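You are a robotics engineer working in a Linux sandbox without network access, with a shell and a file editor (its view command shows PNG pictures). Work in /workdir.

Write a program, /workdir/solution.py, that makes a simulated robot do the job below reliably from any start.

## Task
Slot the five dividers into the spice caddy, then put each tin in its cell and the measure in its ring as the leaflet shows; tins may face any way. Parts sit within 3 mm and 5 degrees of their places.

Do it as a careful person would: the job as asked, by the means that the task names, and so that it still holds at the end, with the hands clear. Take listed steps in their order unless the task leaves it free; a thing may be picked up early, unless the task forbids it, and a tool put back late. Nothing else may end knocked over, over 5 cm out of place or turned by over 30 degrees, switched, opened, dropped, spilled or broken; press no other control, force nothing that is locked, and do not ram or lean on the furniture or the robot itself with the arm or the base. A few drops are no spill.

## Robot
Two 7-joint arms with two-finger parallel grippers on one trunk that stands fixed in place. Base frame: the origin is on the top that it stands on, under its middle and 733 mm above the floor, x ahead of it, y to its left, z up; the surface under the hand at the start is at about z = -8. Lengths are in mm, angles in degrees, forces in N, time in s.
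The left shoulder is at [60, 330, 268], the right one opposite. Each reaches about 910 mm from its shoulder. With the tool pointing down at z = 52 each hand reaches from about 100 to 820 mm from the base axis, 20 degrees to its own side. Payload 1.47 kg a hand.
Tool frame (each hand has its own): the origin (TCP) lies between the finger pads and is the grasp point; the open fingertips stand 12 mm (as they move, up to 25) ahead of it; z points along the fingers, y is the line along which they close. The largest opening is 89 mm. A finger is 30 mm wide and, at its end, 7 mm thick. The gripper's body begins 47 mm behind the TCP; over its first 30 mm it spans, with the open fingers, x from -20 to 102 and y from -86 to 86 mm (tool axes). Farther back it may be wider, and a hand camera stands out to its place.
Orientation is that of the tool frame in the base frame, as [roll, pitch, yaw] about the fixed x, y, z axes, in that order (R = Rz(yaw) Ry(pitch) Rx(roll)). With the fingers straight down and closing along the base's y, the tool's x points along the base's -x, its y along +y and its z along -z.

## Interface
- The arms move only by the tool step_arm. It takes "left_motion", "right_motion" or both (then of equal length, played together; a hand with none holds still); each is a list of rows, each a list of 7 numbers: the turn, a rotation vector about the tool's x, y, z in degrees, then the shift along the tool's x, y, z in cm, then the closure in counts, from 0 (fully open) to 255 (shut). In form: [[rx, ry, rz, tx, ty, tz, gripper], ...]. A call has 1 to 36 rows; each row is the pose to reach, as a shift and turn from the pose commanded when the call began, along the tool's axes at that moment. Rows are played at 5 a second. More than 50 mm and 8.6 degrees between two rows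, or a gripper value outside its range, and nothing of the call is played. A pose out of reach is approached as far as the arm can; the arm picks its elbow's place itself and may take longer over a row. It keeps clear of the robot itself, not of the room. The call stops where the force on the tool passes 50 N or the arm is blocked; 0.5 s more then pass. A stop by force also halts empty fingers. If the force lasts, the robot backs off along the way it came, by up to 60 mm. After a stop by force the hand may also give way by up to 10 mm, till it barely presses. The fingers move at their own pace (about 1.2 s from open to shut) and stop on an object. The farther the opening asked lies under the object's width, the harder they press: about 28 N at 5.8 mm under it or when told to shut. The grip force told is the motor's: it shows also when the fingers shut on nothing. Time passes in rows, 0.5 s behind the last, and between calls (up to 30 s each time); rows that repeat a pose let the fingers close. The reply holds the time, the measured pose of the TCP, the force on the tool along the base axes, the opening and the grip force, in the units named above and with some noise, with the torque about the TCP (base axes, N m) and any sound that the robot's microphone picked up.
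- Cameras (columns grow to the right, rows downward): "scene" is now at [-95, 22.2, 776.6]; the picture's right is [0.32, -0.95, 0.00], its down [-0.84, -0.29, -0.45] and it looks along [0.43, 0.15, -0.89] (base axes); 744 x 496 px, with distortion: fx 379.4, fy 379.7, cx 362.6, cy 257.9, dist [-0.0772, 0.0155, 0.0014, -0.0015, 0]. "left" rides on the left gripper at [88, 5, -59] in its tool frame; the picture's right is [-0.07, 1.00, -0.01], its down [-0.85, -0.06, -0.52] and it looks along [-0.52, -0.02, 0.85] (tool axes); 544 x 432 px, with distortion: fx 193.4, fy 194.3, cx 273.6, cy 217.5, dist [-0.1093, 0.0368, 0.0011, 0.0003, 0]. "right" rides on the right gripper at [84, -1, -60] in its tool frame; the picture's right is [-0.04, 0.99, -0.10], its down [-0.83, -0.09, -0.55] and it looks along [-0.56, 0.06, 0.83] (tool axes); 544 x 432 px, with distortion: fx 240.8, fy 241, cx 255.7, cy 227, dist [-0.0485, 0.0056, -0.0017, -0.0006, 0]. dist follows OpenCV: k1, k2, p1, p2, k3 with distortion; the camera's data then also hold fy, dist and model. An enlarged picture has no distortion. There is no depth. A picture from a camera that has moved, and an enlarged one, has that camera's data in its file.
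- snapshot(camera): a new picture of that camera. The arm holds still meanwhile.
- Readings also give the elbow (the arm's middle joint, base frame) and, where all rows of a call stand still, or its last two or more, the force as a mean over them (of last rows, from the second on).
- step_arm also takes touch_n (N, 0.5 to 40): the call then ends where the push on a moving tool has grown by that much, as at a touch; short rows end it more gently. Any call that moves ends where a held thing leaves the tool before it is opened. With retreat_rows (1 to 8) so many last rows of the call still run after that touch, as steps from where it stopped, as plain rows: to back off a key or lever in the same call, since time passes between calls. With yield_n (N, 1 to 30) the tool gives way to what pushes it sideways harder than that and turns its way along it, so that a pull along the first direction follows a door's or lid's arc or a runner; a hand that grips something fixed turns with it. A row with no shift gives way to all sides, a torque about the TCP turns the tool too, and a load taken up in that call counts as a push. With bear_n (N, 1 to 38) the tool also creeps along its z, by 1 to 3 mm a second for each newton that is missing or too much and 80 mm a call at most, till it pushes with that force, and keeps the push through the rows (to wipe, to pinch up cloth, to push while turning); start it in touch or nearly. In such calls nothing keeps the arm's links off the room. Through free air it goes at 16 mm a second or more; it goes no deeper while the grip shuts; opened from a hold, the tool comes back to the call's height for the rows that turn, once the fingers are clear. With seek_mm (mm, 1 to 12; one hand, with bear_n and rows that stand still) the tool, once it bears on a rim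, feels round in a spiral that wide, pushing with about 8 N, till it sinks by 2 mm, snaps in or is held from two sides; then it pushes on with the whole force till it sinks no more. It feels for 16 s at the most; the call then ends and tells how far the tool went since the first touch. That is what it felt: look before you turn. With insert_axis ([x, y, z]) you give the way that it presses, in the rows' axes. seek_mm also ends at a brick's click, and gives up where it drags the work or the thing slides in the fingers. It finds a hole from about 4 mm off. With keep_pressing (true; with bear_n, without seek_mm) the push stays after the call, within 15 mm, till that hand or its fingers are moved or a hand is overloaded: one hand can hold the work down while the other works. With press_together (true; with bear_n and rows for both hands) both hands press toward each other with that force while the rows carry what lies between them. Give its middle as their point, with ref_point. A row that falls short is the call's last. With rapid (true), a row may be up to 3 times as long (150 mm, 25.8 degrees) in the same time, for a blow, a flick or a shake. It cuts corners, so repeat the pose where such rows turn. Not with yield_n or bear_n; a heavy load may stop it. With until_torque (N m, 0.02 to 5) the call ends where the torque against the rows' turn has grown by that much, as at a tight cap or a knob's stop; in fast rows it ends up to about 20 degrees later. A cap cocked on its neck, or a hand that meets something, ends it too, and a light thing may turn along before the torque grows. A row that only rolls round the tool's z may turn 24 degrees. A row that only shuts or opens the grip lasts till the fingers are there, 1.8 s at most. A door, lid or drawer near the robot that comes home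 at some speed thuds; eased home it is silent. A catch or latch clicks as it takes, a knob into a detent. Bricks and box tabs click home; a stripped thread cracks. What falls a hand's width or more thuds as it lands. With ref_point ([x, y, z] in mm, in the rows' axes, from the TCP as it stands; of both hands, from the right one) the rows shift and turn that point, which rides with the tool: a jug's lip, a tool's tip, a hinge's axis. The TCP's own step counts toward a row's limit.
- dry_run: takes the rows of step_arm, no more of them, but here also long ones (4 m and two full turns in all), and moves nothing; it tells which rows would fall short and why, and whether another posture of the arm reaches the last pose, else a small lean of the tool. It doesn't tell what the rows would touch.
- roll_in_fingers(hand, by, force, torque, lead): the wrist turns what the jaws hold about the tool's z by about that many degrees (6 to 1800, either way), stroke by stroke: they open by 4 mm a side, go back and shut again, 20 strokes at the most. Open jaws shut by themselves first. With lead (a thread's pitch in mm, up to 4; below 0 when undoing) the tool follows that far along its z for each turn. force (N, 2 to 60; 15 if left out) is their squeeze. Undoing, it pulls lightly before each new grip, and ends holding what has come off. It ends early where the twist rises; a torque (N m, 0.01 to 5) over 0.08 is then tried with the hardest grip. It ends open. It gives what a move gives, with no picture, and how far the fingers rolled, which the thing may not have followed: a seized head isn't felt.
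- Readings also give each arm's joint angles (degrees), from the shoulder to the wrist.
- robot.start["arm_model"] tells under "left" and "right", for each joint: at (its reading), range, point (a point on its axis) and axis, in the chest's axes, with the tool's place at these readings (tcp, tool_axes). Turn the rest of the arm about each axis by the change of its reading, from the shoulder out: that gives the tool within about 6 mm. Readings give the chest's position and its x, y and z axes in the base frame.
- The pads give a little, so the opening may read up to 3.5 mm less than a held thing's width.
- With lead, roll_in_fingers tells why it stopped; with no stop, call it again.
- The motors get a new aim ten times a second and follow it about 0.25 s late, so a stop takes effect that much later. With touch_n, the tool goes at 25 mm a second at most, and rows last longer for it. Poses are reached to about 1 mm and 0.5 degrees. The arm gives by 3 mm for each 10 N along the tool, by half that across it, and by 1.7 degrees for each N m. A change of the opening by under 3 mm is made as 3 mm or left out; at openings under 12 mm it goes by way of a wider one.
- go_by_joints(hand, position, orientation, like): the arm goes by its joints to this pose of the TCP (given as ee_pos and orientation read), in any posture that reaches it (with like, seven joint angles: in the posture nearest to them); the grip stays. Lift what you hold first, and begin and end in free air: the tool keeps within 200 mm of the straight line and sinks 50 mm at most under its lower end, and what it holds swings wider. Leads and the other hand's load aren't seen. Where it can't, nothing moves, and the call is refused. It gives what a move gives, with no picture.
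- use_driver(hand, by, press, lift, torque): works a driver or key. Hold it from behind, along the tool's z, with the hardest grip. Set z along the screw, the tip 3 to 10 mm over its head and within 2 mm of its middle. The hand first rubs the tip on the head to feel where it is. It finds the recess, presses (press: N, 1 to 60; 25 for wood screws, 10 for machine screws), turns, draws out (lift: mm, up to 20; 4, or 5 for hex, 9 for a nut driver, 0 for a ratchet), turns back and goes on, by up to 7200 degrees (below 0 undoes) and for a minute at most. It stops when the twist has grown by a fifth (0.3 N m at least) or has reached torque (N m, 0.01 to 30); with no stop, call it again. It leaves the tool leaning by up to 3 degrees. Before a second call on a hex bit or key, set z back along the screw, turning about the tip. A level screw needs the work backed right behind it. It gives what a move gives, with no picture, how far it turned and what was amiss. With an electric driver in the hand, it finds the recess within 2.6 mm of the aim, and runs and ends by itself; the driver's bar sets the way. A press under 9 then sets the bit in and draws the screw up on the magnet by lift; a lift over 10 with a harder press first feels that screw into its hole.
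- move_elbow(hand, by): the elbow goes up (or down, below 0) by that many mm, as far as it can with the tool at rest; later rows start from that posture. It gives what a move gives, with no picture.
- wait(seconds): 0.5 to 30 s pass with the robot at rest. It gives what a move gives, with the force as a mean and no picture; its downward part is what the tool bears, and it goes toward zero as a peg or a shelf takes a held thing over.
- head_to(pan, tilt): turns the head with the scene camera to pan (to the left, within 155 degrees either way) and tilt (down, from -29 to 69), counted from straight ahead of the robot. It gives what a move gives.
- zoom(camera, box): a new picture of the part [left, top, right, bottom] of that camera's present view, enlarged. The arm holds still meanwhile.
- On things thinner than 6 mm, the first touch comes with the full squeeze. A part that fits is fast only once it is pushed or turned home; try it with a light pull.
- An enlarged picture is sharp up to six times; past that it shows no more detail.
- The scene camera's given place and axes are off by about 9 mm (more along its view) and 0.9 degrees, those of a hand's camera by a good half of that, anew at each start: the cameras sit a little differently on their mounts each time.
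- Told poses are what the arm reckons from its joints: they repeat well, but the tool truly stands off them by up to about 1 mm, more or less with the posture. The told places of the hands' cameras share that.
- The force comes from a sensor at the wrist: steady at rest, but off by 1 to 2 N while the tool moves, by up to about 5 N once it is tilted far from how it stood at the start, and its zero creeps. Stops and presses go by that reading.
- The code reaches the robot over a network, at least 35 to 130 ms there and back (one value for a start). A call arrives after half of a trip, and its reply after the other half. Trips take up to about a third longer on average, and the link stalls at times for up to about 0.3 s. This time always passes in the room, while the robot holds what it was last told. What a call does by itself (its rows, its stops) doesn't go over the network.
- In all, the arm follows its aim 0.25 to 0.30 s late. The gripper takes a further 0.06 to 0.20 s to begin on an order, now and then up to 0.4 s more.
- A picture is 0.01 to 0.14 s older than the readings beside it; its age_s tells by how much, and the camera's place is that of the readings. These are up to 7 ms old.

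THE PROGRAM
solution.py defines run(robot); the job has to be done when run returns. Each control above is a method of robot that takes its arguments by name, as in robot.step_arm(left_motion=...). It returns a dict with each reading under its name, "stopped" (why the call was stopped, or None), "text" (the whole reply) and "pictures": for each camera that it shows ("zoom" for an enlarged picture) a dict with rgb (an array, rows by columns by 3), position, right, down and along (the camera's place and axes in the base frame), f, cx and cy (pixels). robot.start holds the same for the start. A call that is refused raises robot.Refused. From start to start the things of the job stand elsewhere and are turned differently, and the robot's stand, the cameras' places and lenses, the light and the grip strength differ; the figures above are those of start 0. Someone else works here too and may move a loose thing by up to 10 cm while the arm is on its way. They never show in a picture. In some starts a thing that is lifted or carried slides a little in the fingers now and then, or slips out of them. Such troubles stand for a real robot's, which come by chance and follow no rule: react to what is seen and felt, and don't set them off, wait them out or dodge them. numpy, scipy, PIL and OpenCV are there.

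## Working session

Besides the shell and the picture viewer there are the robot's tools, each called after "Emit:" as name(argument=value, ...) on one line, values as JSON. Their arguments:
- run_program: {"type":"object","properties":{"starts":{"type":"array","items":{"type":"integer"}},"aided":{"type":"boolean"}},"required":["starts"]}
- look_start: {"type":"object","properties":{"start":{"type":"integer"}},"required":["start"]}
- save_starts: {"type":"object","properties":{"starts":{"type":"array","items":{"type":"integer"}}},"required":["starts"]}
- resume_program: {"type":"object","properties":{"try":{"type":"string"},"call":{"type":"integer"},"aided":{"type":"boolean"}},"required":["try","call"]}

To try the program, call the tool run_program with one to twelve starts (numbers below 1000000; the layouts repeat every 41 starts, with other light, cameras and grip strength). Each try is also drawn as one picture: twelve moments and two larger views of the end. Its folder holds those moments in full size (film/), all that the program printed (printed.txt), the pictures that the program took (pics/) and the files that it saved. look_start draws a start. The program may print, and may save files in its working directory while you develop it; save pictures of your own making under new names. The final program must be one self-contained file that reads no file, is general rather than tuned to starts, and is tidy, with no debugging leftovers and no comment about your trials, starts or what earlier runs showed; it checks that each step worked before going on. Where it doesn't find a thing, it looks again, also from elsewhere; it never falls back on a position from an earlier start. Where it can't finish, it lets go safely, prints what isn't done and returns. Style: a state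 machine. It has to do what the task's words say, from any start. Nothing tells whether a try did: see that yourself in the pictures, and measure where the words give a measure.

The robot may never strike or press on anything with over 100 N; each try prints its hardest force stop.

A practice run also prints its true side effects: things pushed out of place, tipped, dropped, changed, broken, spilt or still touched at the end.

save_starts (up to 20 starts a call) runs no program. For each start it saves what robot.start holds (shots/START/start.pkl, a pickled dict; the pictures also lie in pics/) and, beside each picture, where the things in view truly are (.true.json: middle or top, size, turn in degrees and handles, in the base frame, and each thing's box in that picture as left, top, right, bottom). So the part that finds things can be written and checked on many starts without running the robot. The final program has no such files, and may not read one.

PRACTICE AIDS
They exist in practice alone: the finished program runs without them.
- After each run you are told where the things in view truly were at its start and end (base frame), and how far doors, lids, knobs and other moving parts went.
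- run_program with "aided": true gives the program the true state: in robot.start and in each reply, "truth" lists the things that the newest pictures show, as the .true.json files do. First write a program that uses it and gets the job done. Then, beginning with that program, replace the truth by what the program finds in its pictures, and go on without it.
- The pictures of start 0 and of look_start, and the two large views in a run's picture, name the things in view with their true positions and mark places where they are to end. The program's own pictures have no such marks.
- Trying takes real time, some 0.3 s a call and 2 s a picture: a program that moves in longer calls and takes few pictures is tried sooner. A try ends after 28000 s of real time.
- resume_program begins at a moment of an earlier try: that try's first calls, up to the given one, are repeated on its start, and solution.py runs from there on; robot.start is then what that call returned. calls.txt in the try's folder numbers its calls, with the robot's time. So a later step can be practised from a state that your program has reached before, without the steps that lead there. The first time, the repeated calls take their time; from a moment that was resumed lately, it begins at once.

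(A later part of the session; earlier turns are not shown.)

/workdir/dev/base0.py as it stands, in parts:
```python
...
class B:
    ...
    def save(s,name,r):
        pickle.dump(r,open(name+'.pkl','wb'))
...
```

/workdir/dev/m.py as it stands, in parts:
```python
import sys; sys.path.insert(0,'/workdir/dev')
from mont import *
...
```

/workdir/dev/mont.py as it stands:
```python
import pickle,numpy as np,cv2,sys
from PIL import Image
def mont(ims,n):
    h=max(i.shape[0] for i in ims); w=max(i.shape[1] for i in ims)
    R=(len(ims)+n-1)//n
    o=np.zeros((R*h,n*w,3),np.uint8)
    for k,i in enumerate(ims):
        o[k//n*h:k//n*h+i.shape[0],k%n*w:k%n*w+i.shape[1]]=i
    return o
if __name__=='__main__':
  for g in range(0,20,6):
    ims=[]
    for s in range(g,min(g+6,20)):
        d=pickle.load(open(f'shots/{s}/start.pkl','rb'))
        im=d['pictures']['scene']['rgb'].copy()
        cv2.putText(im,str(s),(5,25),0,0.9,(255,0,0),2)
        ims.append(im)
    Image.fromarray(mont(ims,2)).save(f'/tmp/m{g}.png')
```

View /tmp/m.png

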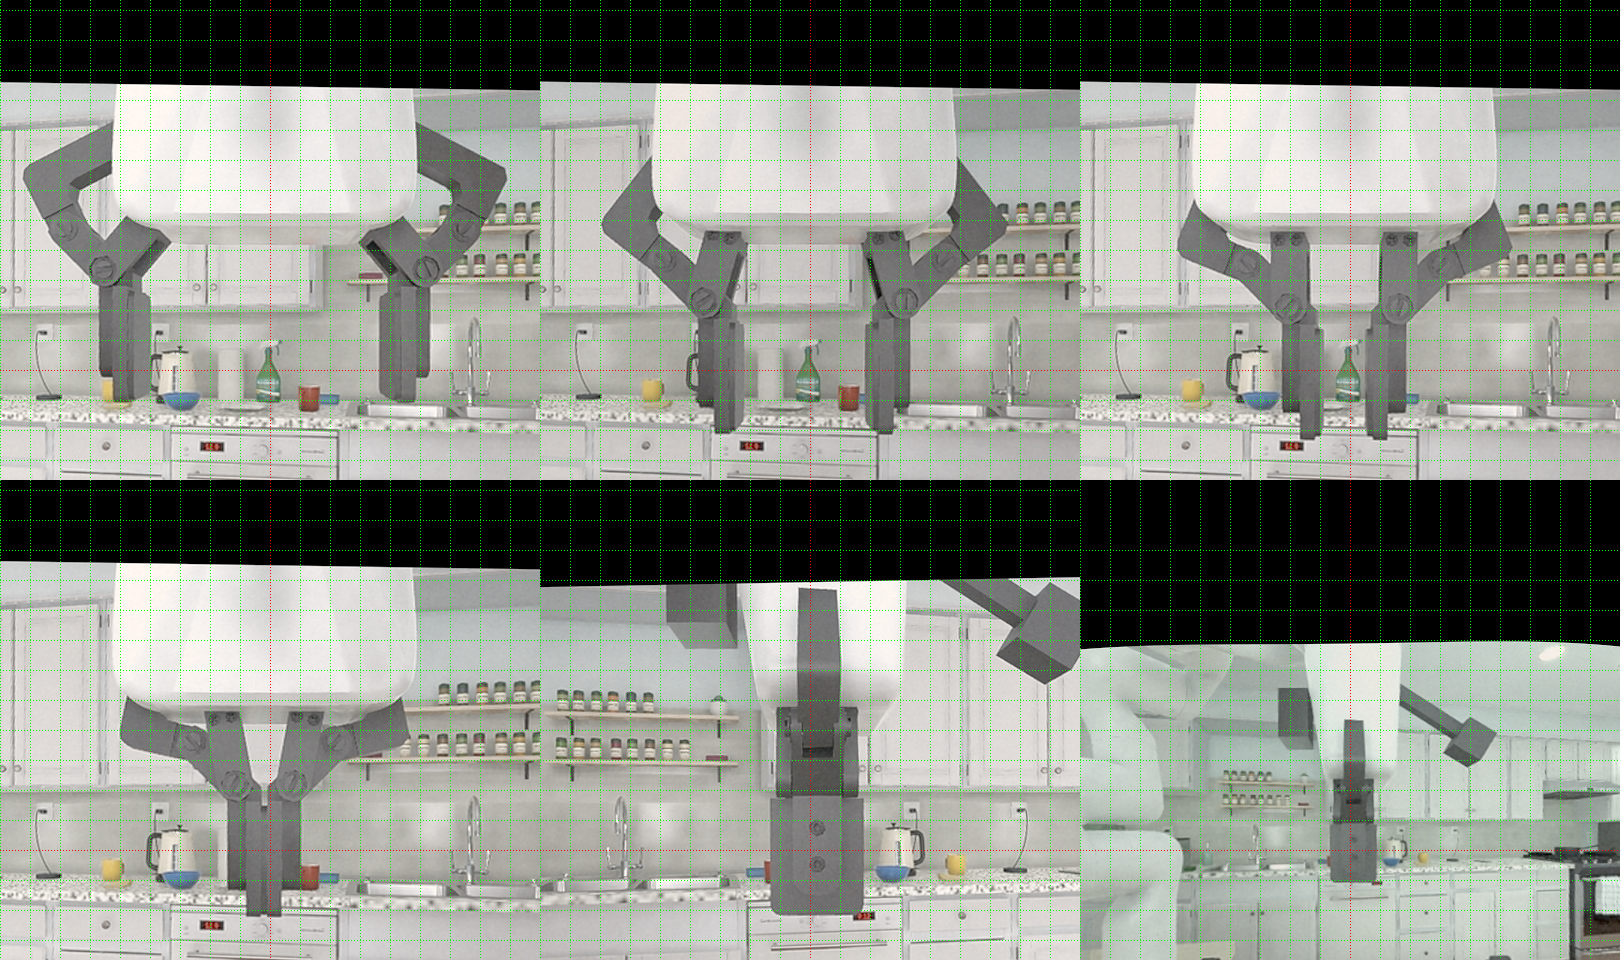

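```bash
cd /workdir && cat > /tmp/f.py <<'E'
import pickle,json,numpy as np
from scipy.optimize import least_squares
def proj(c,P):
    d=np.asarray(P)-c['position']; x=d@c['right']/(d@c['along']); y=d@c['down']/(d@c['along'])
    if 'dist' in c:
        k1,k2,p1,p2,k3=c['dist']; r=x*x+y*y; g=1+k1*r+k2*r*r
        x,y=x*g+2*p1*x*y+p2*(r+2*x*x),y*g+p1*(r+2*y*y)+2*p2*x*y
    return np.array([c['cx']+c['f']*x,c['cy']+c.get('fy',c['f'])*y]).T
def fit(c,px,z,x0):
    def f(p):
        x,y,a,l,W,H=p; a=np.radians(a); l=np.radians(l)
        u=np.array([np.cos(a),np.sin(a),0]); n=np.array([-u[1],u[0],0]); v=n*np.cos(l)+[0,0,np.sin(l)]
        o=np.array([x,y,z]); return (proj(c,[o-u*W/2,o+u*W/2,o+u*W/2+v*H,o-u*W/2+v*H])-px).ravel()
    r=least_squares(f,x0); print(r.x.round(1),r.fun.round(1))
fit(pickle.load(open('runs/004_start0/z1.pkl','rb'))['pictures']['zoom'],[[93,383],[541,477],[651,112],[114,14]],-6,[500,150,-90,60,400,300])
k=744/620
def sc(s): return pickle.load(open(f'shots/{s}/start.pkl','rb'))['pictures']['scene']
fit(sc(6),np.array([[286,115],[399,166],[439,63],[301,22]])*k,-2,[500,150,-90,60,400,300])
fit(sc(11),(np.array([[1507,564],[1645,570],[1664,448],[1505,452]])-[1240,413])*k,-5,[500,150,-90,60,400,300])
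fit(sc(33),(np.array([[249,630],[305,565],[269,499],[201,557]])-[0,413])*k,-7,[500,150,-90,60,400,300])
for s in range(41):
    th={}
    for c in ['scene','left','right']:
        for t in json.load(open(f'shots/{s}/pics/000_{c}.true.json'))['things']: th[(t['name'],tuple(t['centre']))]=t
    dv=[t for t in th.values() if 'divider' in t['name']]
    def pts(t,h): 
        a=np.radians(t['yaw']); return np.array(t['centre'][:2])+np.linspace(-h,h,60)[:,None]*[np.cos(a),np.sin(a)]
    g=[min(np.linalg.norm(pts(a,15)[:,None]-pts(b,b['size'][0]/2),axis=2).min() for b in dv if b is not a) for a in dv]
    e=min(np.linalg.norm(pts(a,a['size'][0]/2)[:,None]-pts(b,b['size'][0]/2),axis=2).min() for a in dv for b in dv if b is not a)
    tn=[t for t in th.values() if t['name'].endswith(' tin')]; P=np.array([t['centre'][:2] for t in tn]); D=np.linalg.norm(P[:,None]-P,axis=2)+999*np.eye(len(P))
    cad=[t for t in th.values() if 'bamboo' in t['name']][0]
    print(s,len(dv),'mid',int(min(g)),'end',int(e),'tin gap',int(D.min()-tn[0]['size'][0]),'reach',int(np.minimum(np.linalg.norm(P-[60,330],axis=1),np.linalg.norm(P-[60,-330],axis=1)).max()),int(np.minimum(np.linalg.norm(P-[60,330],axis=1),np.linalg.norm(P-[60,-330],axis=1)).min()),cad['size'],dv[0]['size'],dv[-1]['size'][0],tn[0]['size'])
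E
python3 /tmp/f.py
```

```text
[525.8 186.2 -86.6  58.5 430.9 301.7] [ 0.3 -1.9 -0.8  1.7  0.7 -2.1 -0.3  2.3]
[ 550.1  162.4 -100.9   61.9  414.4  299.2] [-0.7  2.4 -0.6 -2.8  0.7  2.3  0.4 -2. ]
[485.5 137.  -76.3  54.7 424.6 325.5] [ 2.8  1.4  2.3 -1.2 -2.2  4.7 -2.4 -4.8]
[ 578.6  251.3 -103.4   58.7  416.3  279.1] [-0.5  0.4  0.6 -0.3 -0.6  0.3  0.5 -0.3]
0 5 mid 39 end 24 tin gap 25 reach 510 161 [312.0, 208.0, 40.0] [259.0, 6.0, 29.0] 196.0 [46.0, 46.0, 58.0]
1 5 mid 28 end 25 tin gap 18 reach 495 236 [311.0, 208.0, 39.0] [258.0, 6.0, 29.0] 196.0 [46.0, 46.0, 58.0]
2 5 mid 41 end 41 tin gap 15 reach 719 338 [280.0, 187.0, 36.0] [232.0, 6.0, 26.0] 176.0 [42.0, 42.0, 52.0]
3 5 mid 26 end 24 tin gap 17 reach 486 148 [283.0, 190.0, 36.0] [236.0, 6.0, 27.0] 179.0 [42.0, 42.0, 53.0]
4 5 mid 46 end 46 tin gap 23 reach 743 388 [308.0, 206.0, 39.0] [256.0, 6.0, 29.0] 194.0 [46.0, 46.0, 58.0]
5 5 mid 37 end 29 tin gap 12 reach 424 145 [311.0, 208.0, 39.0] [258.0, 6.0, 29.0] 196.0 [46.0, 46.0, 58.0]
6 5 mid 28 end 26 tin gap 14 reach 452 207 [301.0, 201.0, 38.0] [250.0, 6.0, 28.0] 190.0 [45.0, 45.0, 56.0]
7 5 mid 24 end 24 tin gap 14 reach 720 325 [297.0, 199.0, 38.0] [247.0, 6.0, 28.0] 187.0 [44.0, 44.0, 56.0]
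8 5 mid 26 end 22 tin gap 13 reach 788 437 [310.0, 208.0, 39.0] [258.0, 6.0, 29.0] 196.0 [46.0, 46.0, 58.0]
9 5 mid 46 end 46 tin gap 21 reach 666 320 [310.0, 208.0, 39.0] [258.0, 6.0, 29.0] 196.0 [46.0, 46.0, 58.0]
10 5 mid 41 end 41 tin gap 26 reach 644 411 [279.0, 187.0, 35.0] [232.0, 6.0, 26.0] 176.0 [41.0, 41.0, 52.0]
11 5 mid 27 end 26 tin gap 19 reach 493 138 [278.0, 186.0, 35.0] [231.0, 6.0, 26.0] 175.0 [41.0, 41.0, 52.0]
12 5 mid 20 end 19 tin gap 15 reach 698 356 [310.0, 208.0, 39.0] [258.0, 6.0, 29.0] 196.0 [46.0, 46.0, 58.0]
13 5 mid 31 end 29 tin gap 22 reach 414 112 [291.0, 195.0, 37.0] [242.0, 6.0, 27.0] 183.0 [43.0, 43.0, 54.0]
14 5 mid 23 end 22 tin gap 23 reach 713 397 [306.0, 204.0, 39.0] [254.0, 6.0, 29.0] 193.0 [45.0, 45.0, 57.0]
15 5 mid 27 end 19 tin gap 13 reach 797 447 [301.0, 201.0, 38.0] [250.0, 6.0, 28.0] 190.0 [45.0, 45.0, 56.0]
16 5 mid 27 end 25 tin gap 15 reach 368 114 [297.0, 198.0, 38.0] [246.0, 6.0, 28.0] 187.0 [44.0, 44.0, 56.0]
17 5 mid 35 end 28 tin gap 12 reach 741 373 [286.0, 192.0, 36.0] [238.0, 6.0, 27.0] 180.0 [43.0, 43.0, 54.0]
18 5 mid 37 end 27 tin gap 21 reach 675 338 [310.0, 207.0, 39.0] [258.0, 6.0, 29.0] 195.0 [46.0, 46.0, 58.0]
19 5 mid 26 end 22 tin gap 13 reach 767 429 [312.0, 209.0, 40.0] [259.0, 6.0, 29.0] 197.0 [46.0, 46.0, 58.0]
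20 5 mid 39 end 27 tin gap 21 reach 782 405 [291.0, 195.0, 37.0] [242.0, 6.0, 27.0] 184.0 [43.0, 43.0, 55.0]
21 5 mid 39 end 20 tin gap 30 reach 775 375 [294.0, 196.0, 37.0] [244.0, 6.0, 27.0] 185.0 [44.0, 44.0, 55.0]
22 5 mid 38 end 16 tin gap 16 reach 489 128 [303.0, 203.0, 39.0] [252.0, 6.0, 28.0] 191.0 [45.0, 45.0, 57.0]
23 5 mid 25 end 22 tin gap 12 reach 696 327 [295.0, 197.0, 38.0] [245.0, 6.0, 28.0] 186.0 [44.0, 44.0, 55.0]
24 5 mid 28 end 20 tin gap 12 reach 760 336 [287.0, 192.0, 36.0] [238.0, 6.0, 27.0] 181.0 [43.0, 43.0, 54.0]
25 5 mid 43 end 43 tin gap 16 reach 722 385 [289.0, 193.0, 37.0] [240.0, 6.0, 27.0] 182.0 [43.0, 43.0, 54.0]
26 5 mid 36 end 26 tin gap 14 reach 392 126 [292.0, 195.0, 37.0] [243.0, 6.0, 27.0] 184.0 [43.0, 43.0, 55.0]
27 5 mid 26 end 21 tin gap 14 reach 704 350 [317.0, 212.0, 40.0] [263.0, 6.0, 30.0] 199.0 [47.0, 47.0, 59.0]
28 5 mid 41 end 18 tin gap 14 reach 792 432 [301.0, 201.0, 38.0] [250.0, 6.0, 28.0] 190.0 [45.0, 45.0, 56.0]
29 5 mid 31 end 21 tin gap 31 reach 711 335 [313.0, 210.0, 40.0] [260.0, 6.0, 29.0] 198.0 [47.0, 47.0, 59.0]
30 5 mid 37 end 20 tin gap 21 reach 712 375 [310.0, 207.0, 39.0] [257.0, 6.0, 29.0] 195.0 [46.0, 46.0, 58.0]
31 5 mid 37 end 29 tin gap 13 reach 705 326 [304.0, 203.0, 39.0] [253.0, 6.0, 28.0] 192.0 [45.0, 45.0, 57.0]
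32 5 mid 25 end 22 tin gap 11 reach 449 210 [294.0, 197.0, 37.0] [245.0, 6.0, 28.0] 186.0 [44.0, 44.0, 55.0]
33 5 mid 36 end 25 tin gap 20 reach 509 262 [287.0, 192.0, 36.0] [238.0, 6.0, 27.0] 181.0 [43.0, 43.0, 54.0]
34 5 mid 24 end 20 tin gap 13 reach 699 323 [308.0, 206.0, 39.0] [256.0, 6.0, 29.0] 194.0 [46.0, 46.0, 58.0]
35 5 mid 40 end 21 tin gap 23 reach 723 373 [310.0, 208.0, 39.0] [258.0, 6.0, 29.0] 196.0 [46.0, 46.0, 58.0]
36 5 mid 23 end 20 tin gap 18 reach 470 138 [287.0, 192.0, 36.0] [238.0, 6.0, 27.0] 181.0 [43.0, 43.0, 54.0]
37 5 mid 24 end 21 tin gap 12 reach 694 345 [310.0, 208.0, 39.0] [258.0, 6.0, 29.0] 196.0 [46.0, 46.0, 58.0]
38 5 mid 38 end 18 tin gap 26 reach 680 332 [285.0, 191.0, 36.0] [237.0, 6.0, 27.0] 180.0 [42.0, 42.0, 53.0]
39 5 mid 38 end 31 tin gap 18 reach 680 362 [310.0, 208.0, 39.0] [258.0, 6.0, 29.0] 196.0 [46.0, 46.0, 58.0]
40 5 mid 33 end 20 tin gap 13 reach 687 332 [282.0, 188.0, 36.0] [234.0, 6.0, 26.0] 177.0 [42.0, 42.0, 53.0]
```

```bash
cd /workdir && df -h . | tail -1; free -g | head -2; mkdir -p src && cat > src/10_geometry.py <<'E'
"""Assembles the spice caddy: five dividers, then twelve tins, then the measure.

Lengths are in mm and angles in degrees, in the robot's base frame. A tool pose is
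[x, y, z, yaw, tilt, roll]: yaw is the bearing of the hand's camera side, tilt swings
the fingers toward that side, and roll swings them along their closing line.
"""
import copy
import itertools

import cv2
import numpy as np
from scipy import ndimage
from scipy.optimize import least_squares, linear_sum_assignment
from scipy.spatial.transform import Rotation

UP = np.array([0.0, 0.0, 1.0])


class Trouble(Exception):
    """A step did not work; the state machine decides what to try next."""


# ---------------------------------------------------------------- geometry

def wrap(angle, period=360.0):
    return (angle + period / 2) % period - period / 2


def heading(yaw):
    a = np.radians(yaw)
    return np.stack([np.cos(a), np.sin(a), np.zeros_like(a)], -1)


def bearing(v):
    v = np.asarray(v)
    return np.degrees(np.arctan2(v[..., 1], v[..., 0]))


def norm(v):
    return np.linalg.norm(v, axis=-1)


def unit(v):
    return v / np.maximum(norm(v), 1e-9)[..., None]


def apart(a, b):
    """Distance as seen from above."""
    return norm(np.asarray(a)[..., :2] - np.asarray(b)[..., :2])


def at_height(point, z):
    moved = np.array(point, float)
    moved[..., 2] = z
    return moved


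def make_pose(point, yaw, tilt=0.0, roll=0.0):
    return np.array([*point[:3], yaw, tilt, roll], float)


def shifted(pose, by):
    return pose + np.r_[by, 0.0, 0.0, 0.0]


def axes_of(pose):
    """The tool's axes as columns, for one pose or many."""
    angles = np.asarray(pose)[..., 3:] * [1, -1, 1] + [0, 0, 180]
    return Rotation.from_euler("ZYX", angles, degrees=True).as_matrix()


def pose_from(point, axes):
    x = axes[:, 0]
    roll = np.degrees(np.arctan2(-axes[2, 1], -axes[2, 2]))
    return make_pose(point, bearing(x), np.degrees(np.arcsin(np.clip(x[2], -1, 1))), roll)


def to_segment(points, a, b):
    """Distance of points from the segment a-b."""
    along = b - a
    t = np.clip((points - a) @ along / max(along @ along, 1e-9), 0, 1)
    return norm(points - a - t[..., None] * along)


def across(axis):
    """Two unit vectors square to the axis and to each other."""
    first = unit(np.cross(axis, [1.0, 0, 0] if abs(axis[0]) < 0.7 else [0, 1.0, 0]))
    return first, np.cross(axis, first)


def spokes(count, axis=UP):
    a = np.linspace(0, 2 * np.pi, count, endpoint=False)[:, None]
    first, second = across(axis)
    return np.cos(a) * first + np.sin(a) * second


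class Patch:
    """A rectangular grid of points in a plane, round a middle."""

    def __init__(self, middle, half, step, u=(1.0, 0, 0), v=(0, 1.0, 0)):
        self.middle, self.step = np.array(middle, float), step
        self.u, self.v = np.array(u), np.array(v)
        self.half = np.round(np.broadcast_to(half, 2) / step).astype(int)
        self.points = self.at(*np.meshgrid(*(np.arange(2 * n + 1) for n in self.half)))

    def at(self, column, row):
        a = (np.asarray(column) - self.half[0])[..., None] * self.step
        b = (np.asarray(row) - self.half[1])[..., None] * self.step
        return self.middle + a * self.u + b * self.v


def peaks(score, radius, least):
    """Local maxima as (score, column, row), the best first."""
    rows, columns = np.nonzero((score >= ndimage.maximum_filter(score, int(2 * radius + 1))) & (score > least))
    return sorted(zip(score[rows, columns], columns, rows), reverse=True)


def slide(image, columns, rows):
    """The image as read at an offset from each pixel."""
    matrix = np.float32([[1, 0, -columns], [0, 1, -rows]])
    return cv2.warpAffine(image, matrix, image.shape[1::-1], flags=cv2.INTER_LINEAR)


def blur(image, sigma):
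    return cv2.GaussianBlur(image, (0, 0), sigma)


E
cat > src/20_view.py <<'E'
# ---------------------------------------------------------------- pictures

class View:
    """A picture, with the camera that took it and the part of it that the hand leaves free."""

    def __init__(self, picture, mount=None):
        self.rgb = np.asarray(picture["rgb"], np.float32)
        self.told_place = np.array(picture["position"], float)
        told = np.array([picture["right"], picture["down"], picture["along"]], float).T
        self.told_axes = Rotation.from_matrix(told).as_matrix()
        self.focal = np.array([picture["f"], picture.get("fy", picture["f"])], float)
        self.centre = np.array([picture["cx"], picture["cy"]], float)
        self.distortion = np.array(picture.get("dist", np.zeros(5)), float)
        self.free = np.zeros(self.rgb.shape[:2], np.uint8)
        self.free[4:-4, 4:-4] = 1
        self.remount(np.zeros(6) if mount is None else mount)

    def remount(self, mount):
        """Corrects the told camera by a shift and a turn in its own axes."""
        self.place = self.told_place + self.told_axes @ mount[:3]
        self.axes = self.told_axes @ cv2.Rodrigues(np.radians(mount[3:]))[0]

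    def project(self, points):
        local = (np.asarray(points) - self.place) @ self.axes
        depth = np.maximum(local[..., 2], 1e-3)
        x, y = local[..., 0] / depth, local[..., 1] / depth
        shrink = np.minimum(1.0, 3.0 / np.maximum(np.hypot(x, y), 1e-9))
        x, y = x * shrink, y * shrink
        k1, k2, p1, p2, k3 = self.distortion
        r = x * x + y * y
        radial = 1 + r * (k1 + r * (k2 + r * k3))
        bent = [x * radial + 2 * p1 * x * y + p2 * (r + 2 * x * x),
                y * radial + 2 * p2 * x * y + p1 * (r + 2 * y * y)]
        return np.stack(bent, -1) * self.focal + self.centre

    def hide(self, corners):
        hull = cv2.convexHull(np.round(self.project(corners)).astype(np.int32))
        cv2.fillConvexPoly(self.free, hull, 0)

    def sample(self, points):
        """The colours at points in space, and which of them are in plain sight."""
        pixels = self.project(points).astype(np.float32)
        shape = pixels.shape[:-1]
        pixels = pixels.reshape(shape[0], -1, 2)
        colours = cv2.remap(self.rgb, pixels, None, cv2.INTER_LINEAR, borderMode=cv2.BORDER_REPLICATE)
        seen = cv2.remap(self.free, pixels, None, cv2.INTER_NEAREST)
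        return colours.reshape(*shape, 3), seen.reshape(shape) > 0

    def grain(self, point):
        """What a pixel spans at that point."""
        return max((point - self.place) @ self.axes[:, 2], 1.0) / self.focal[0]


def lightness(rgb):
    return np.log(rgb.mean(-1) + 12)


def warm_lightness(rgb):
    """Lightness that favours wood over grey."""
    return np.log(np.maximum(rgb @ np.float32([0.7, 0.6, -0.3]), 0) + 20)


def log_colour(rgb):
    return np.log(rgb + 25)


class Edges:
    """The steps that a picture shows next to the points of an outline.

    With a tone function, a step is a fall of that tone along the outward normal;
    without, it is any change of colour.
    """

    def __init__(self, view, points, normals, tangents, reach, tone=None, least=0.08):
        self.view = view
        pixels = view.project(points)
        run = unit(view.project(points + 0.5 * tangents) - pixels)
        outward = (view.project(points + 0.5 * normals) - pixels) * 2
        side = np.stack([-run[:, 1], run[:, 0]], -1)
        stretch = np.sum(side * outward, -1)
        self.side = side * np.where(stretch < 0, -1, 1)[:, None]
        self.grain = np.maximum((points - view.place) @ view.axes[:, 2], 1.0) / view.focal[0]
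        window = np.clip(reach * np.maximum(np.abs(stretch), 0.5 / self.grain), 2.0, 60.0)
        offsets = np.arange(-np.ceil(window.max()) - 3, np.ceil(window.max()) + 3.1, 0.5)
        grid = (pixels[:, None, None] + offsets[:, None, None] * self.side[:, None, None]
                + np.arange(-2, 3)[:, None] * run[:, None, None]).astype(np.float32)
        grid = grid.reshape(len(points), -1, 2)
        colours = cv2.remap(view.rgb, grid, None, cv2.INTER_LINEAR).reshape(len(points), -1, 5, 3).mean(2)
        free = cv2.remap(view.free, grid, None, cv2.INTER_NEAREST).reshape(len(points), -1, 5).min(2)
        if tone:
            step = -ndimage.gaussian_filter1d(tone(colours), 1.6, axis=1, order=1) * 6
        else:
            step = norm(ndimage.gaussian_filter1d(log_colour(colours), 1.6, axis=1, order=1)) * 4
        step *= ndimage.minimum_filter1d(free, 9, axis=1)
        weight = np.clip(1 - 0.5 * (offsets / window[:, None]) ** 2, 0, 1) * (np.abs(offsets) <= window[:, None])
        rows = np.arange(len(points))[:, None]
        best = np.clip(np.argmax(step * weight, 1), 4, len(offsets) - 5)[:, None]
        before, top, after = step[rows, best + [-1, 0, 1]].T
        near = best + np.arange(-4, 5)
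        mass = norm(ndimage.gaussian_filter1d(colours, 1.0, axis=1, order=1))[rows, near] ** 2 + 1e-9
        self.pixels = pixels + (np.sum(mass * offsets[near], 1) / mass.sum(1))[:, None] * self.side
        self.in_sight = free[:, len(offsets) // 2 - 4:len(offsets) // 2 + 5].min(1) > 0
        self.found = self.in_sight & (top > least) & (top >= before) & (top >= after)

    def misses(self, points):
        """How far the outline's points lie from their steps, in mm."""
        return (np.sum((self.view.project(points) - self.pixels) * self.side, -1) * self.grain)[self.found]


def fit_outline(views, outline, guess, spread, reaches, tone=None):
    """Fits the parameters of outline(parameters, view) -> (points, normals, tangents) to pictures.

    spread tells how far each parameter may stray from its guess. Returns the parameters and
    the share of the outline in sight that lies on a step.
    """
    guess, spread = np.array(guess, float), np.array(spread, float)
    fitted = guess.copy()
    for reach in reaches:
        edges = [Edges(view, *outline(fitted, view), reach, tone) for view in views]
        if sum(e.found.sum() for e in edges) < 8:
            return fitted, 0.0
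        noise = max(0.25, reach / 6)

        def misses(p):
            return np.concatenate([e.misses(outline(p, e.view)[0]) for e in edges])

        def cost(p):
            m = misses(p) / noise
            return np.r_[np.sign(m) * np.sqrt(np.log1p(m * m)), (p - guess) / spread]

        fitted = least_squares(cost, fitted, x_scale=np.minimum(spread, 1.0), max_nfev=15).x
    grain = np.concatenate([e.grain[e.found] for e in edges])
    good = np.sum(np.abs(misses(fitted)) < np.maximum(0.7, 0.9 * grain))
    return fitted, good / max(sum(e.in_sight.sum() for e in edges), 0.25 * len(edges[0].found))


E
cat > dev/lib.py <<'E'
import sys,glob,json,pickle,os,time
sys.path.insert(0,'/workdir/dev')
from mont import mont
from PIL import Image
for _f in sorted(glob.glob('/workdir/src/*.py')): exec(compile(open(_f).read(),_f,'exec'))
np.set_printoptions(precision=2,suppress=True,linewidth=200)
def log(*a): print(*a)
def loadpic(f):
    d=json.load(open(f[:-4]+'.json')); d['rgb']=np.array(Image.open(f).convert('RGB')); return d
def show(ims,n=3,f='/tmp/m.png'):
    o=[]
    for i in ims:
        i=np.asarray(i)
        if i.ndim==2: i=np.dstack([(i-i.min())/(np.ptp(i.astype(float))+1e-9)*255]*3) if i.dtype!=bool else np.dstack([i*255]*3)
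        o.append(np.clip(i,0,255).astype('u1'))
    Image.fromarray(mont(o,n)).save(f)
def draw(view,pts,im=None,col=(255,0,0),sc=1,r=0):
    if im is None:
        im=cv2.resize(view.rgb*(0.6+0.4*view.free[...,None]),None,fx=sc,fy=sc,interpolation=cv2.INTER_CUBIC).clip(0,255).astype('u1')
    for p in view.project(np.reshape(pts,(-1,3))):
        p=(p+.5)*sc-.5
        if np.abs(p).max()<1e4: cv2.circle(im,(int(round(p[0])),int(round(p[1]))),r,col,-1)
    return im
def label(im,t,pos=(3,14),col=(255,0,0),s=.5):
    im=np.ascontiguousarray(np.clip(im,0,255).astype('u1')); cv2.putText(im,str(t),(int(pos[0]),int(pos[1])),0,s,col,1); return im
E
cat > /tmp/g.py <<'E'
exec(open('/workdir/dev/lib.py').read())
for run,c,s,yaw,z in[('005_start2',[534,-50],280/312,-17,-145),('005_start0',[326,167],1,-16,32)]:
    fs=sorted(glob.glob(f'runs/{run}/pics/*.png'))[3:]
    V=[View(loadpic(f)) for f in fs if 'zoom' in f]
    for v in V: v.free[380:]=0
    c0=np.r_[c,z]-heading(yaw)*20*s
    def outline(p,view):
        x,y,z,a,L,W=p[:6]; ex,ey=heading(a),heading(a+90); o=np.array([x,y,z]); P=[];N=[];T=[]
        for n,t,h,l in[(ex,ey,L/2,W/2),(-ex,ey,L/2,W/2),(ey,ex,W/2,L/2),(-ey,ex,W/2,L/2)]:
            if (view.told_place-c0)@np.round(n,1)>round(h,-1)+10: continue
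            for k in np.linspace(-.93,.93,40): P.append(o+n*h+t*l*k);N.append(n);T.append(t)
        return np.array(P),np.array(N),np.array(T)
    p=np.r_[c0,yaw,272*s,208*s,np.zeros(6)]
    for reach in(10,6,3,1.5,1):
        E=[Edges(v,*outline(p,v),reach,warm_lightness) for v in V]
        def f(p):
            for v in V: v.remount(p[6:])
            return np.concatenate([e.misses(outline(p,e.view)[0]) for e in E])
        p=least_squares(f,p,loss='cauchy',f_scale=reach/5).x; r=f(p)
        print(p,np.median(abs(r)),len(r))
    print([np.round(np.median(abs(e.misses(outline(p,e.view)[0]))),2) for e in E])
    ex,ey=heading(p[3]),heading(p[3]+90)
    ims=[]
    for k,(a,b,dz) in [(6,(130,-32,0)),(8,(155,-64,-20)),(11,(0,98,0))]:
        a,b=round(a*s/5)*5,round(b*s/5)*5
        pa=Patch(p[:3]+ex*a+ey*b+UP*dz*s,25,.1,ex,-ey); im=V[k].sample(pa.points)[0]
        im[::50,::4]=(0,0,255); im[::4,::50]=(0,0,255); ims.append(label(im,(a,b)))
    pickle.dump(p,open(f'/tmp/{run}.p','wb'))
    if run=='005_start2': I=ims
show(I+ims)
E
python3 /tmp/g.py
```

```text
/dev/vda        252G  1.7G   80G   3% /
               total        used        free      shared  buff/cache   available
Mem:               3           0           3           0           0           3Traceback (most recent call last):
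  File "/tmp/g.py", line 19, in <module>
    p=least_squares(f,p,loss='cauchy',f_scale=reach/5).x; r=f(p)
      ~~~~~~~~~~~~~^^^^^^^^^^^^^^^^^^^^^^^^^^^^^^^^^^^
    return func(*args, **kwargs)
    result = trf(vector_fun.fun, vector_fun.jac, x0, f0, J0, lb, ub, ftol, xtol,
                 gtol, max_nfev, x_scale, loss_function, tr_solver,
                 tr_options.copy(), verbose, callback=callback_wrapped)
    return trf_no_bounds(
        fun, jac, x0, f0, J0, ftol, xtol, gtol, max_nfev, x_scale,
        loss_function, tr_solver, tr_options, verbose, callback=callback)
    f_new = fun(x_new)
    self._update_fun()
    ~~~~~~~~~~~~~~~~^^
    self.f = self.fun_wrapped(xp_copy(self.x))
             ~~~~~~~~~~~~~~~~^^^^^^^^^^^^^^^^^
    return np.atleast_1d(self.fun(x))
                         ~~~~~~~~^^^
    return self.f(x, *self.args, **self.kwargs)
           ~~~~~~^^^^^^^^^^^^^^^^^^^^^^^^^^^^^^
  File "/tmp/g.py", line 18, in f
    return np.concatenate([e.misses(outline(p,e.view)[0]) for e in E])
                           ~~~~~~~~^^^^^^^^^^^^^^^^^^^^^^
  File "/workdir/src/20_view.py", line 107, in misses
    return (np.sum((self.view.project(points) - self.pixels) * self.side, -1) * self.grain)[self.found]
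                    ~~~~~~~~~~~~~~~~~~~~~~~~~~^~~~~~~~~~~~~
ValueError: operands could not be broadcast together with shapes (80,2) (160,2) 
```

View /tmp/m.png

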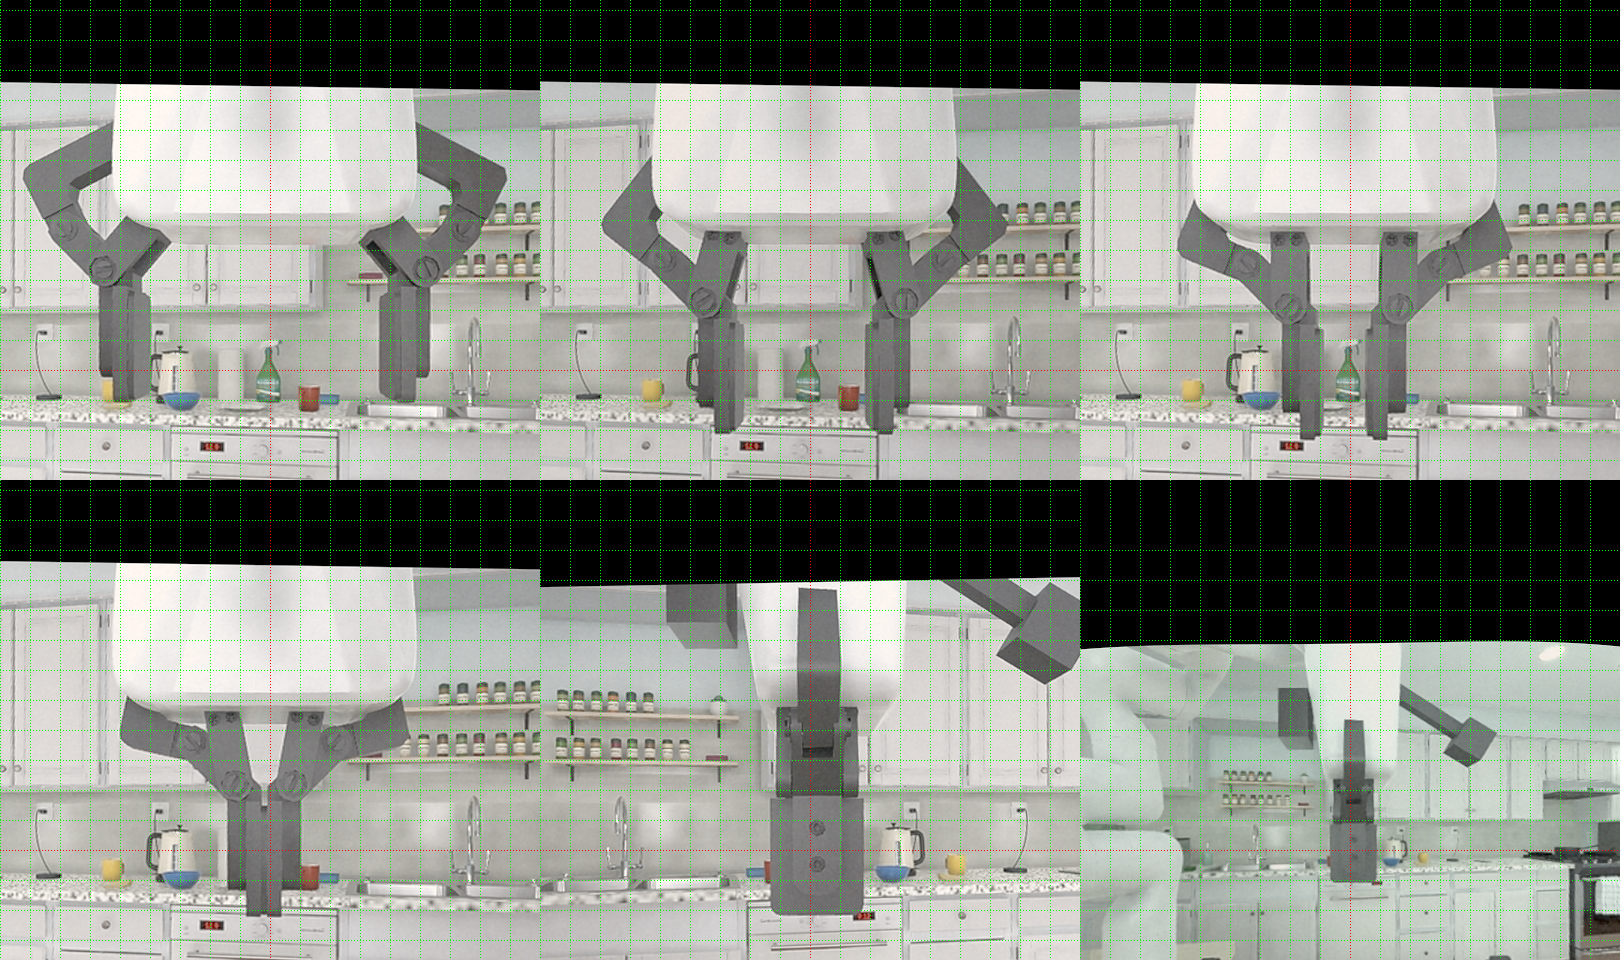

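```bash
cd /workdir && python3 - <<'E'
s=open('src/20_view.py').read()
s=s.replace("def __init__(self, view, points, normals, tangents, reach,","def __init__(self, view, points, normals, tangents, shown, reach,")
s=s.replace("self.in_sight = free[:, len(offsets) // 2 - 4:len(offsets) // 2 + 5].min(1) > 0","self.in_sight = shown & (free[:, len(offsets) // 2 - 4:len(offsets) // 2 + 5].min(1) > 0)")
s=s.replace("(points, normals, tangents) to pictures","(points, normals, tangents, shown) to pictures")
open('src/20_view.py','w').write(s)
s=open('/tmp/g.py').read()
s=s.replace("P=[];N=[];T=[]","P=[];N=[];T=[];S=[]").replace("            if (view.told_place-c0)@np.round(n,1)>round(h,-1)+10: continue\n","").replace("T.append(t)","T.append(t);S.append((view.place-o)@n<h)").replace("np.array(T)\n","np.array(T),np.array(S)\n")
open('/tmp/g.py','w').write(s)
E
rm /tmp/m.png; python3 /tmp/g.py
```

```text
[ 517.09  -44.37 -147.46  -17.13  243.16  187.44   -2.89   -0.74   -1.64   -0.11    0.42    0.18] 0.08042015205508454 494
[ 517.08  -44.36 -147.4   -17.13  243.13  187.41   -2.86   -0.78   -1.67   -0.12    0.41    0.17] 0.07769473703213284 506
[ 517.08  -44.34 -147.38  -17.15  243.08  187.38   -2.85   -0.79   -1.66   -0.13    0.41    0.19] 0.07349003174679515 501
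[ 517.09  -44.34 -147.47  -17.16  243.09  187.44   -2.92   -0.78   -1.62   -0.12    0.43    0.21] 0.07538745025696533 474
[ 517.05  -44.25 -147.42  -17.24  243.43  187.64   -2.56   -1.05   -1.9    -0.18    0.34    0.26] 0.06821538623322208 444
[np.float64(0.07), np.float64(0.05), np.float64(0.08), np.float64(0.05), np.float64(0.06), np.float64(0.06), np.float64(0.1), np.float64(0.23), np.float64(nan), np.float64(nan), np.float64(0.14), np.float64(0.59)]
[307.33 172.28  32.11 -16.41 269.76 207.76  -0.99  -3.99  -2.51   0.05   0.41   0.37] 0.0947895945051204 466
[307.31 172.27  31.94 -16.39 270.02 207.98  -0.93  -4.02  -2.53   0.06   0.4    0.35] 0.08122418141564612 479
[307.3  172.24  31.98 -16.35 269.97 207.9   -0.99  -3.91  -2.5    0.09   0.42   0.31] 0.07017123091972371 476
[307.26 172.19  32.1  -16.24 269.7  207.57  -1.27  -3.74  -2.28   0.13   0.5    0.24] 0.060594625768326485 457
[307.25 172.16  32.11 -16.2  269.59 207.46  -1.36  -3.69  -2.19   0.14   0.52   0.21] 0.05343838298225344 425
[np.float64(0.04), np.float64(0.07), np.float64(0.14), np.float64(0.03), np.float64(0.03), np.float64(0.04), np.float64(0.05), np.float64(0.17), np.float64(0.04), np.float64(0.04), np.float64(0.09), np.float64(0.97)]
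numpy/_core/fromnumeric.py:3860: RuntimeWarning: Mean of empty slice.
  return _methods._mean(a, axis=axis, dtype=dtype,
numpy/_core/_methods.py:144: RuntimeWarning: invalid value encountered in scalar divide
  ret = ret.dtype.type(ret / rcount)
```

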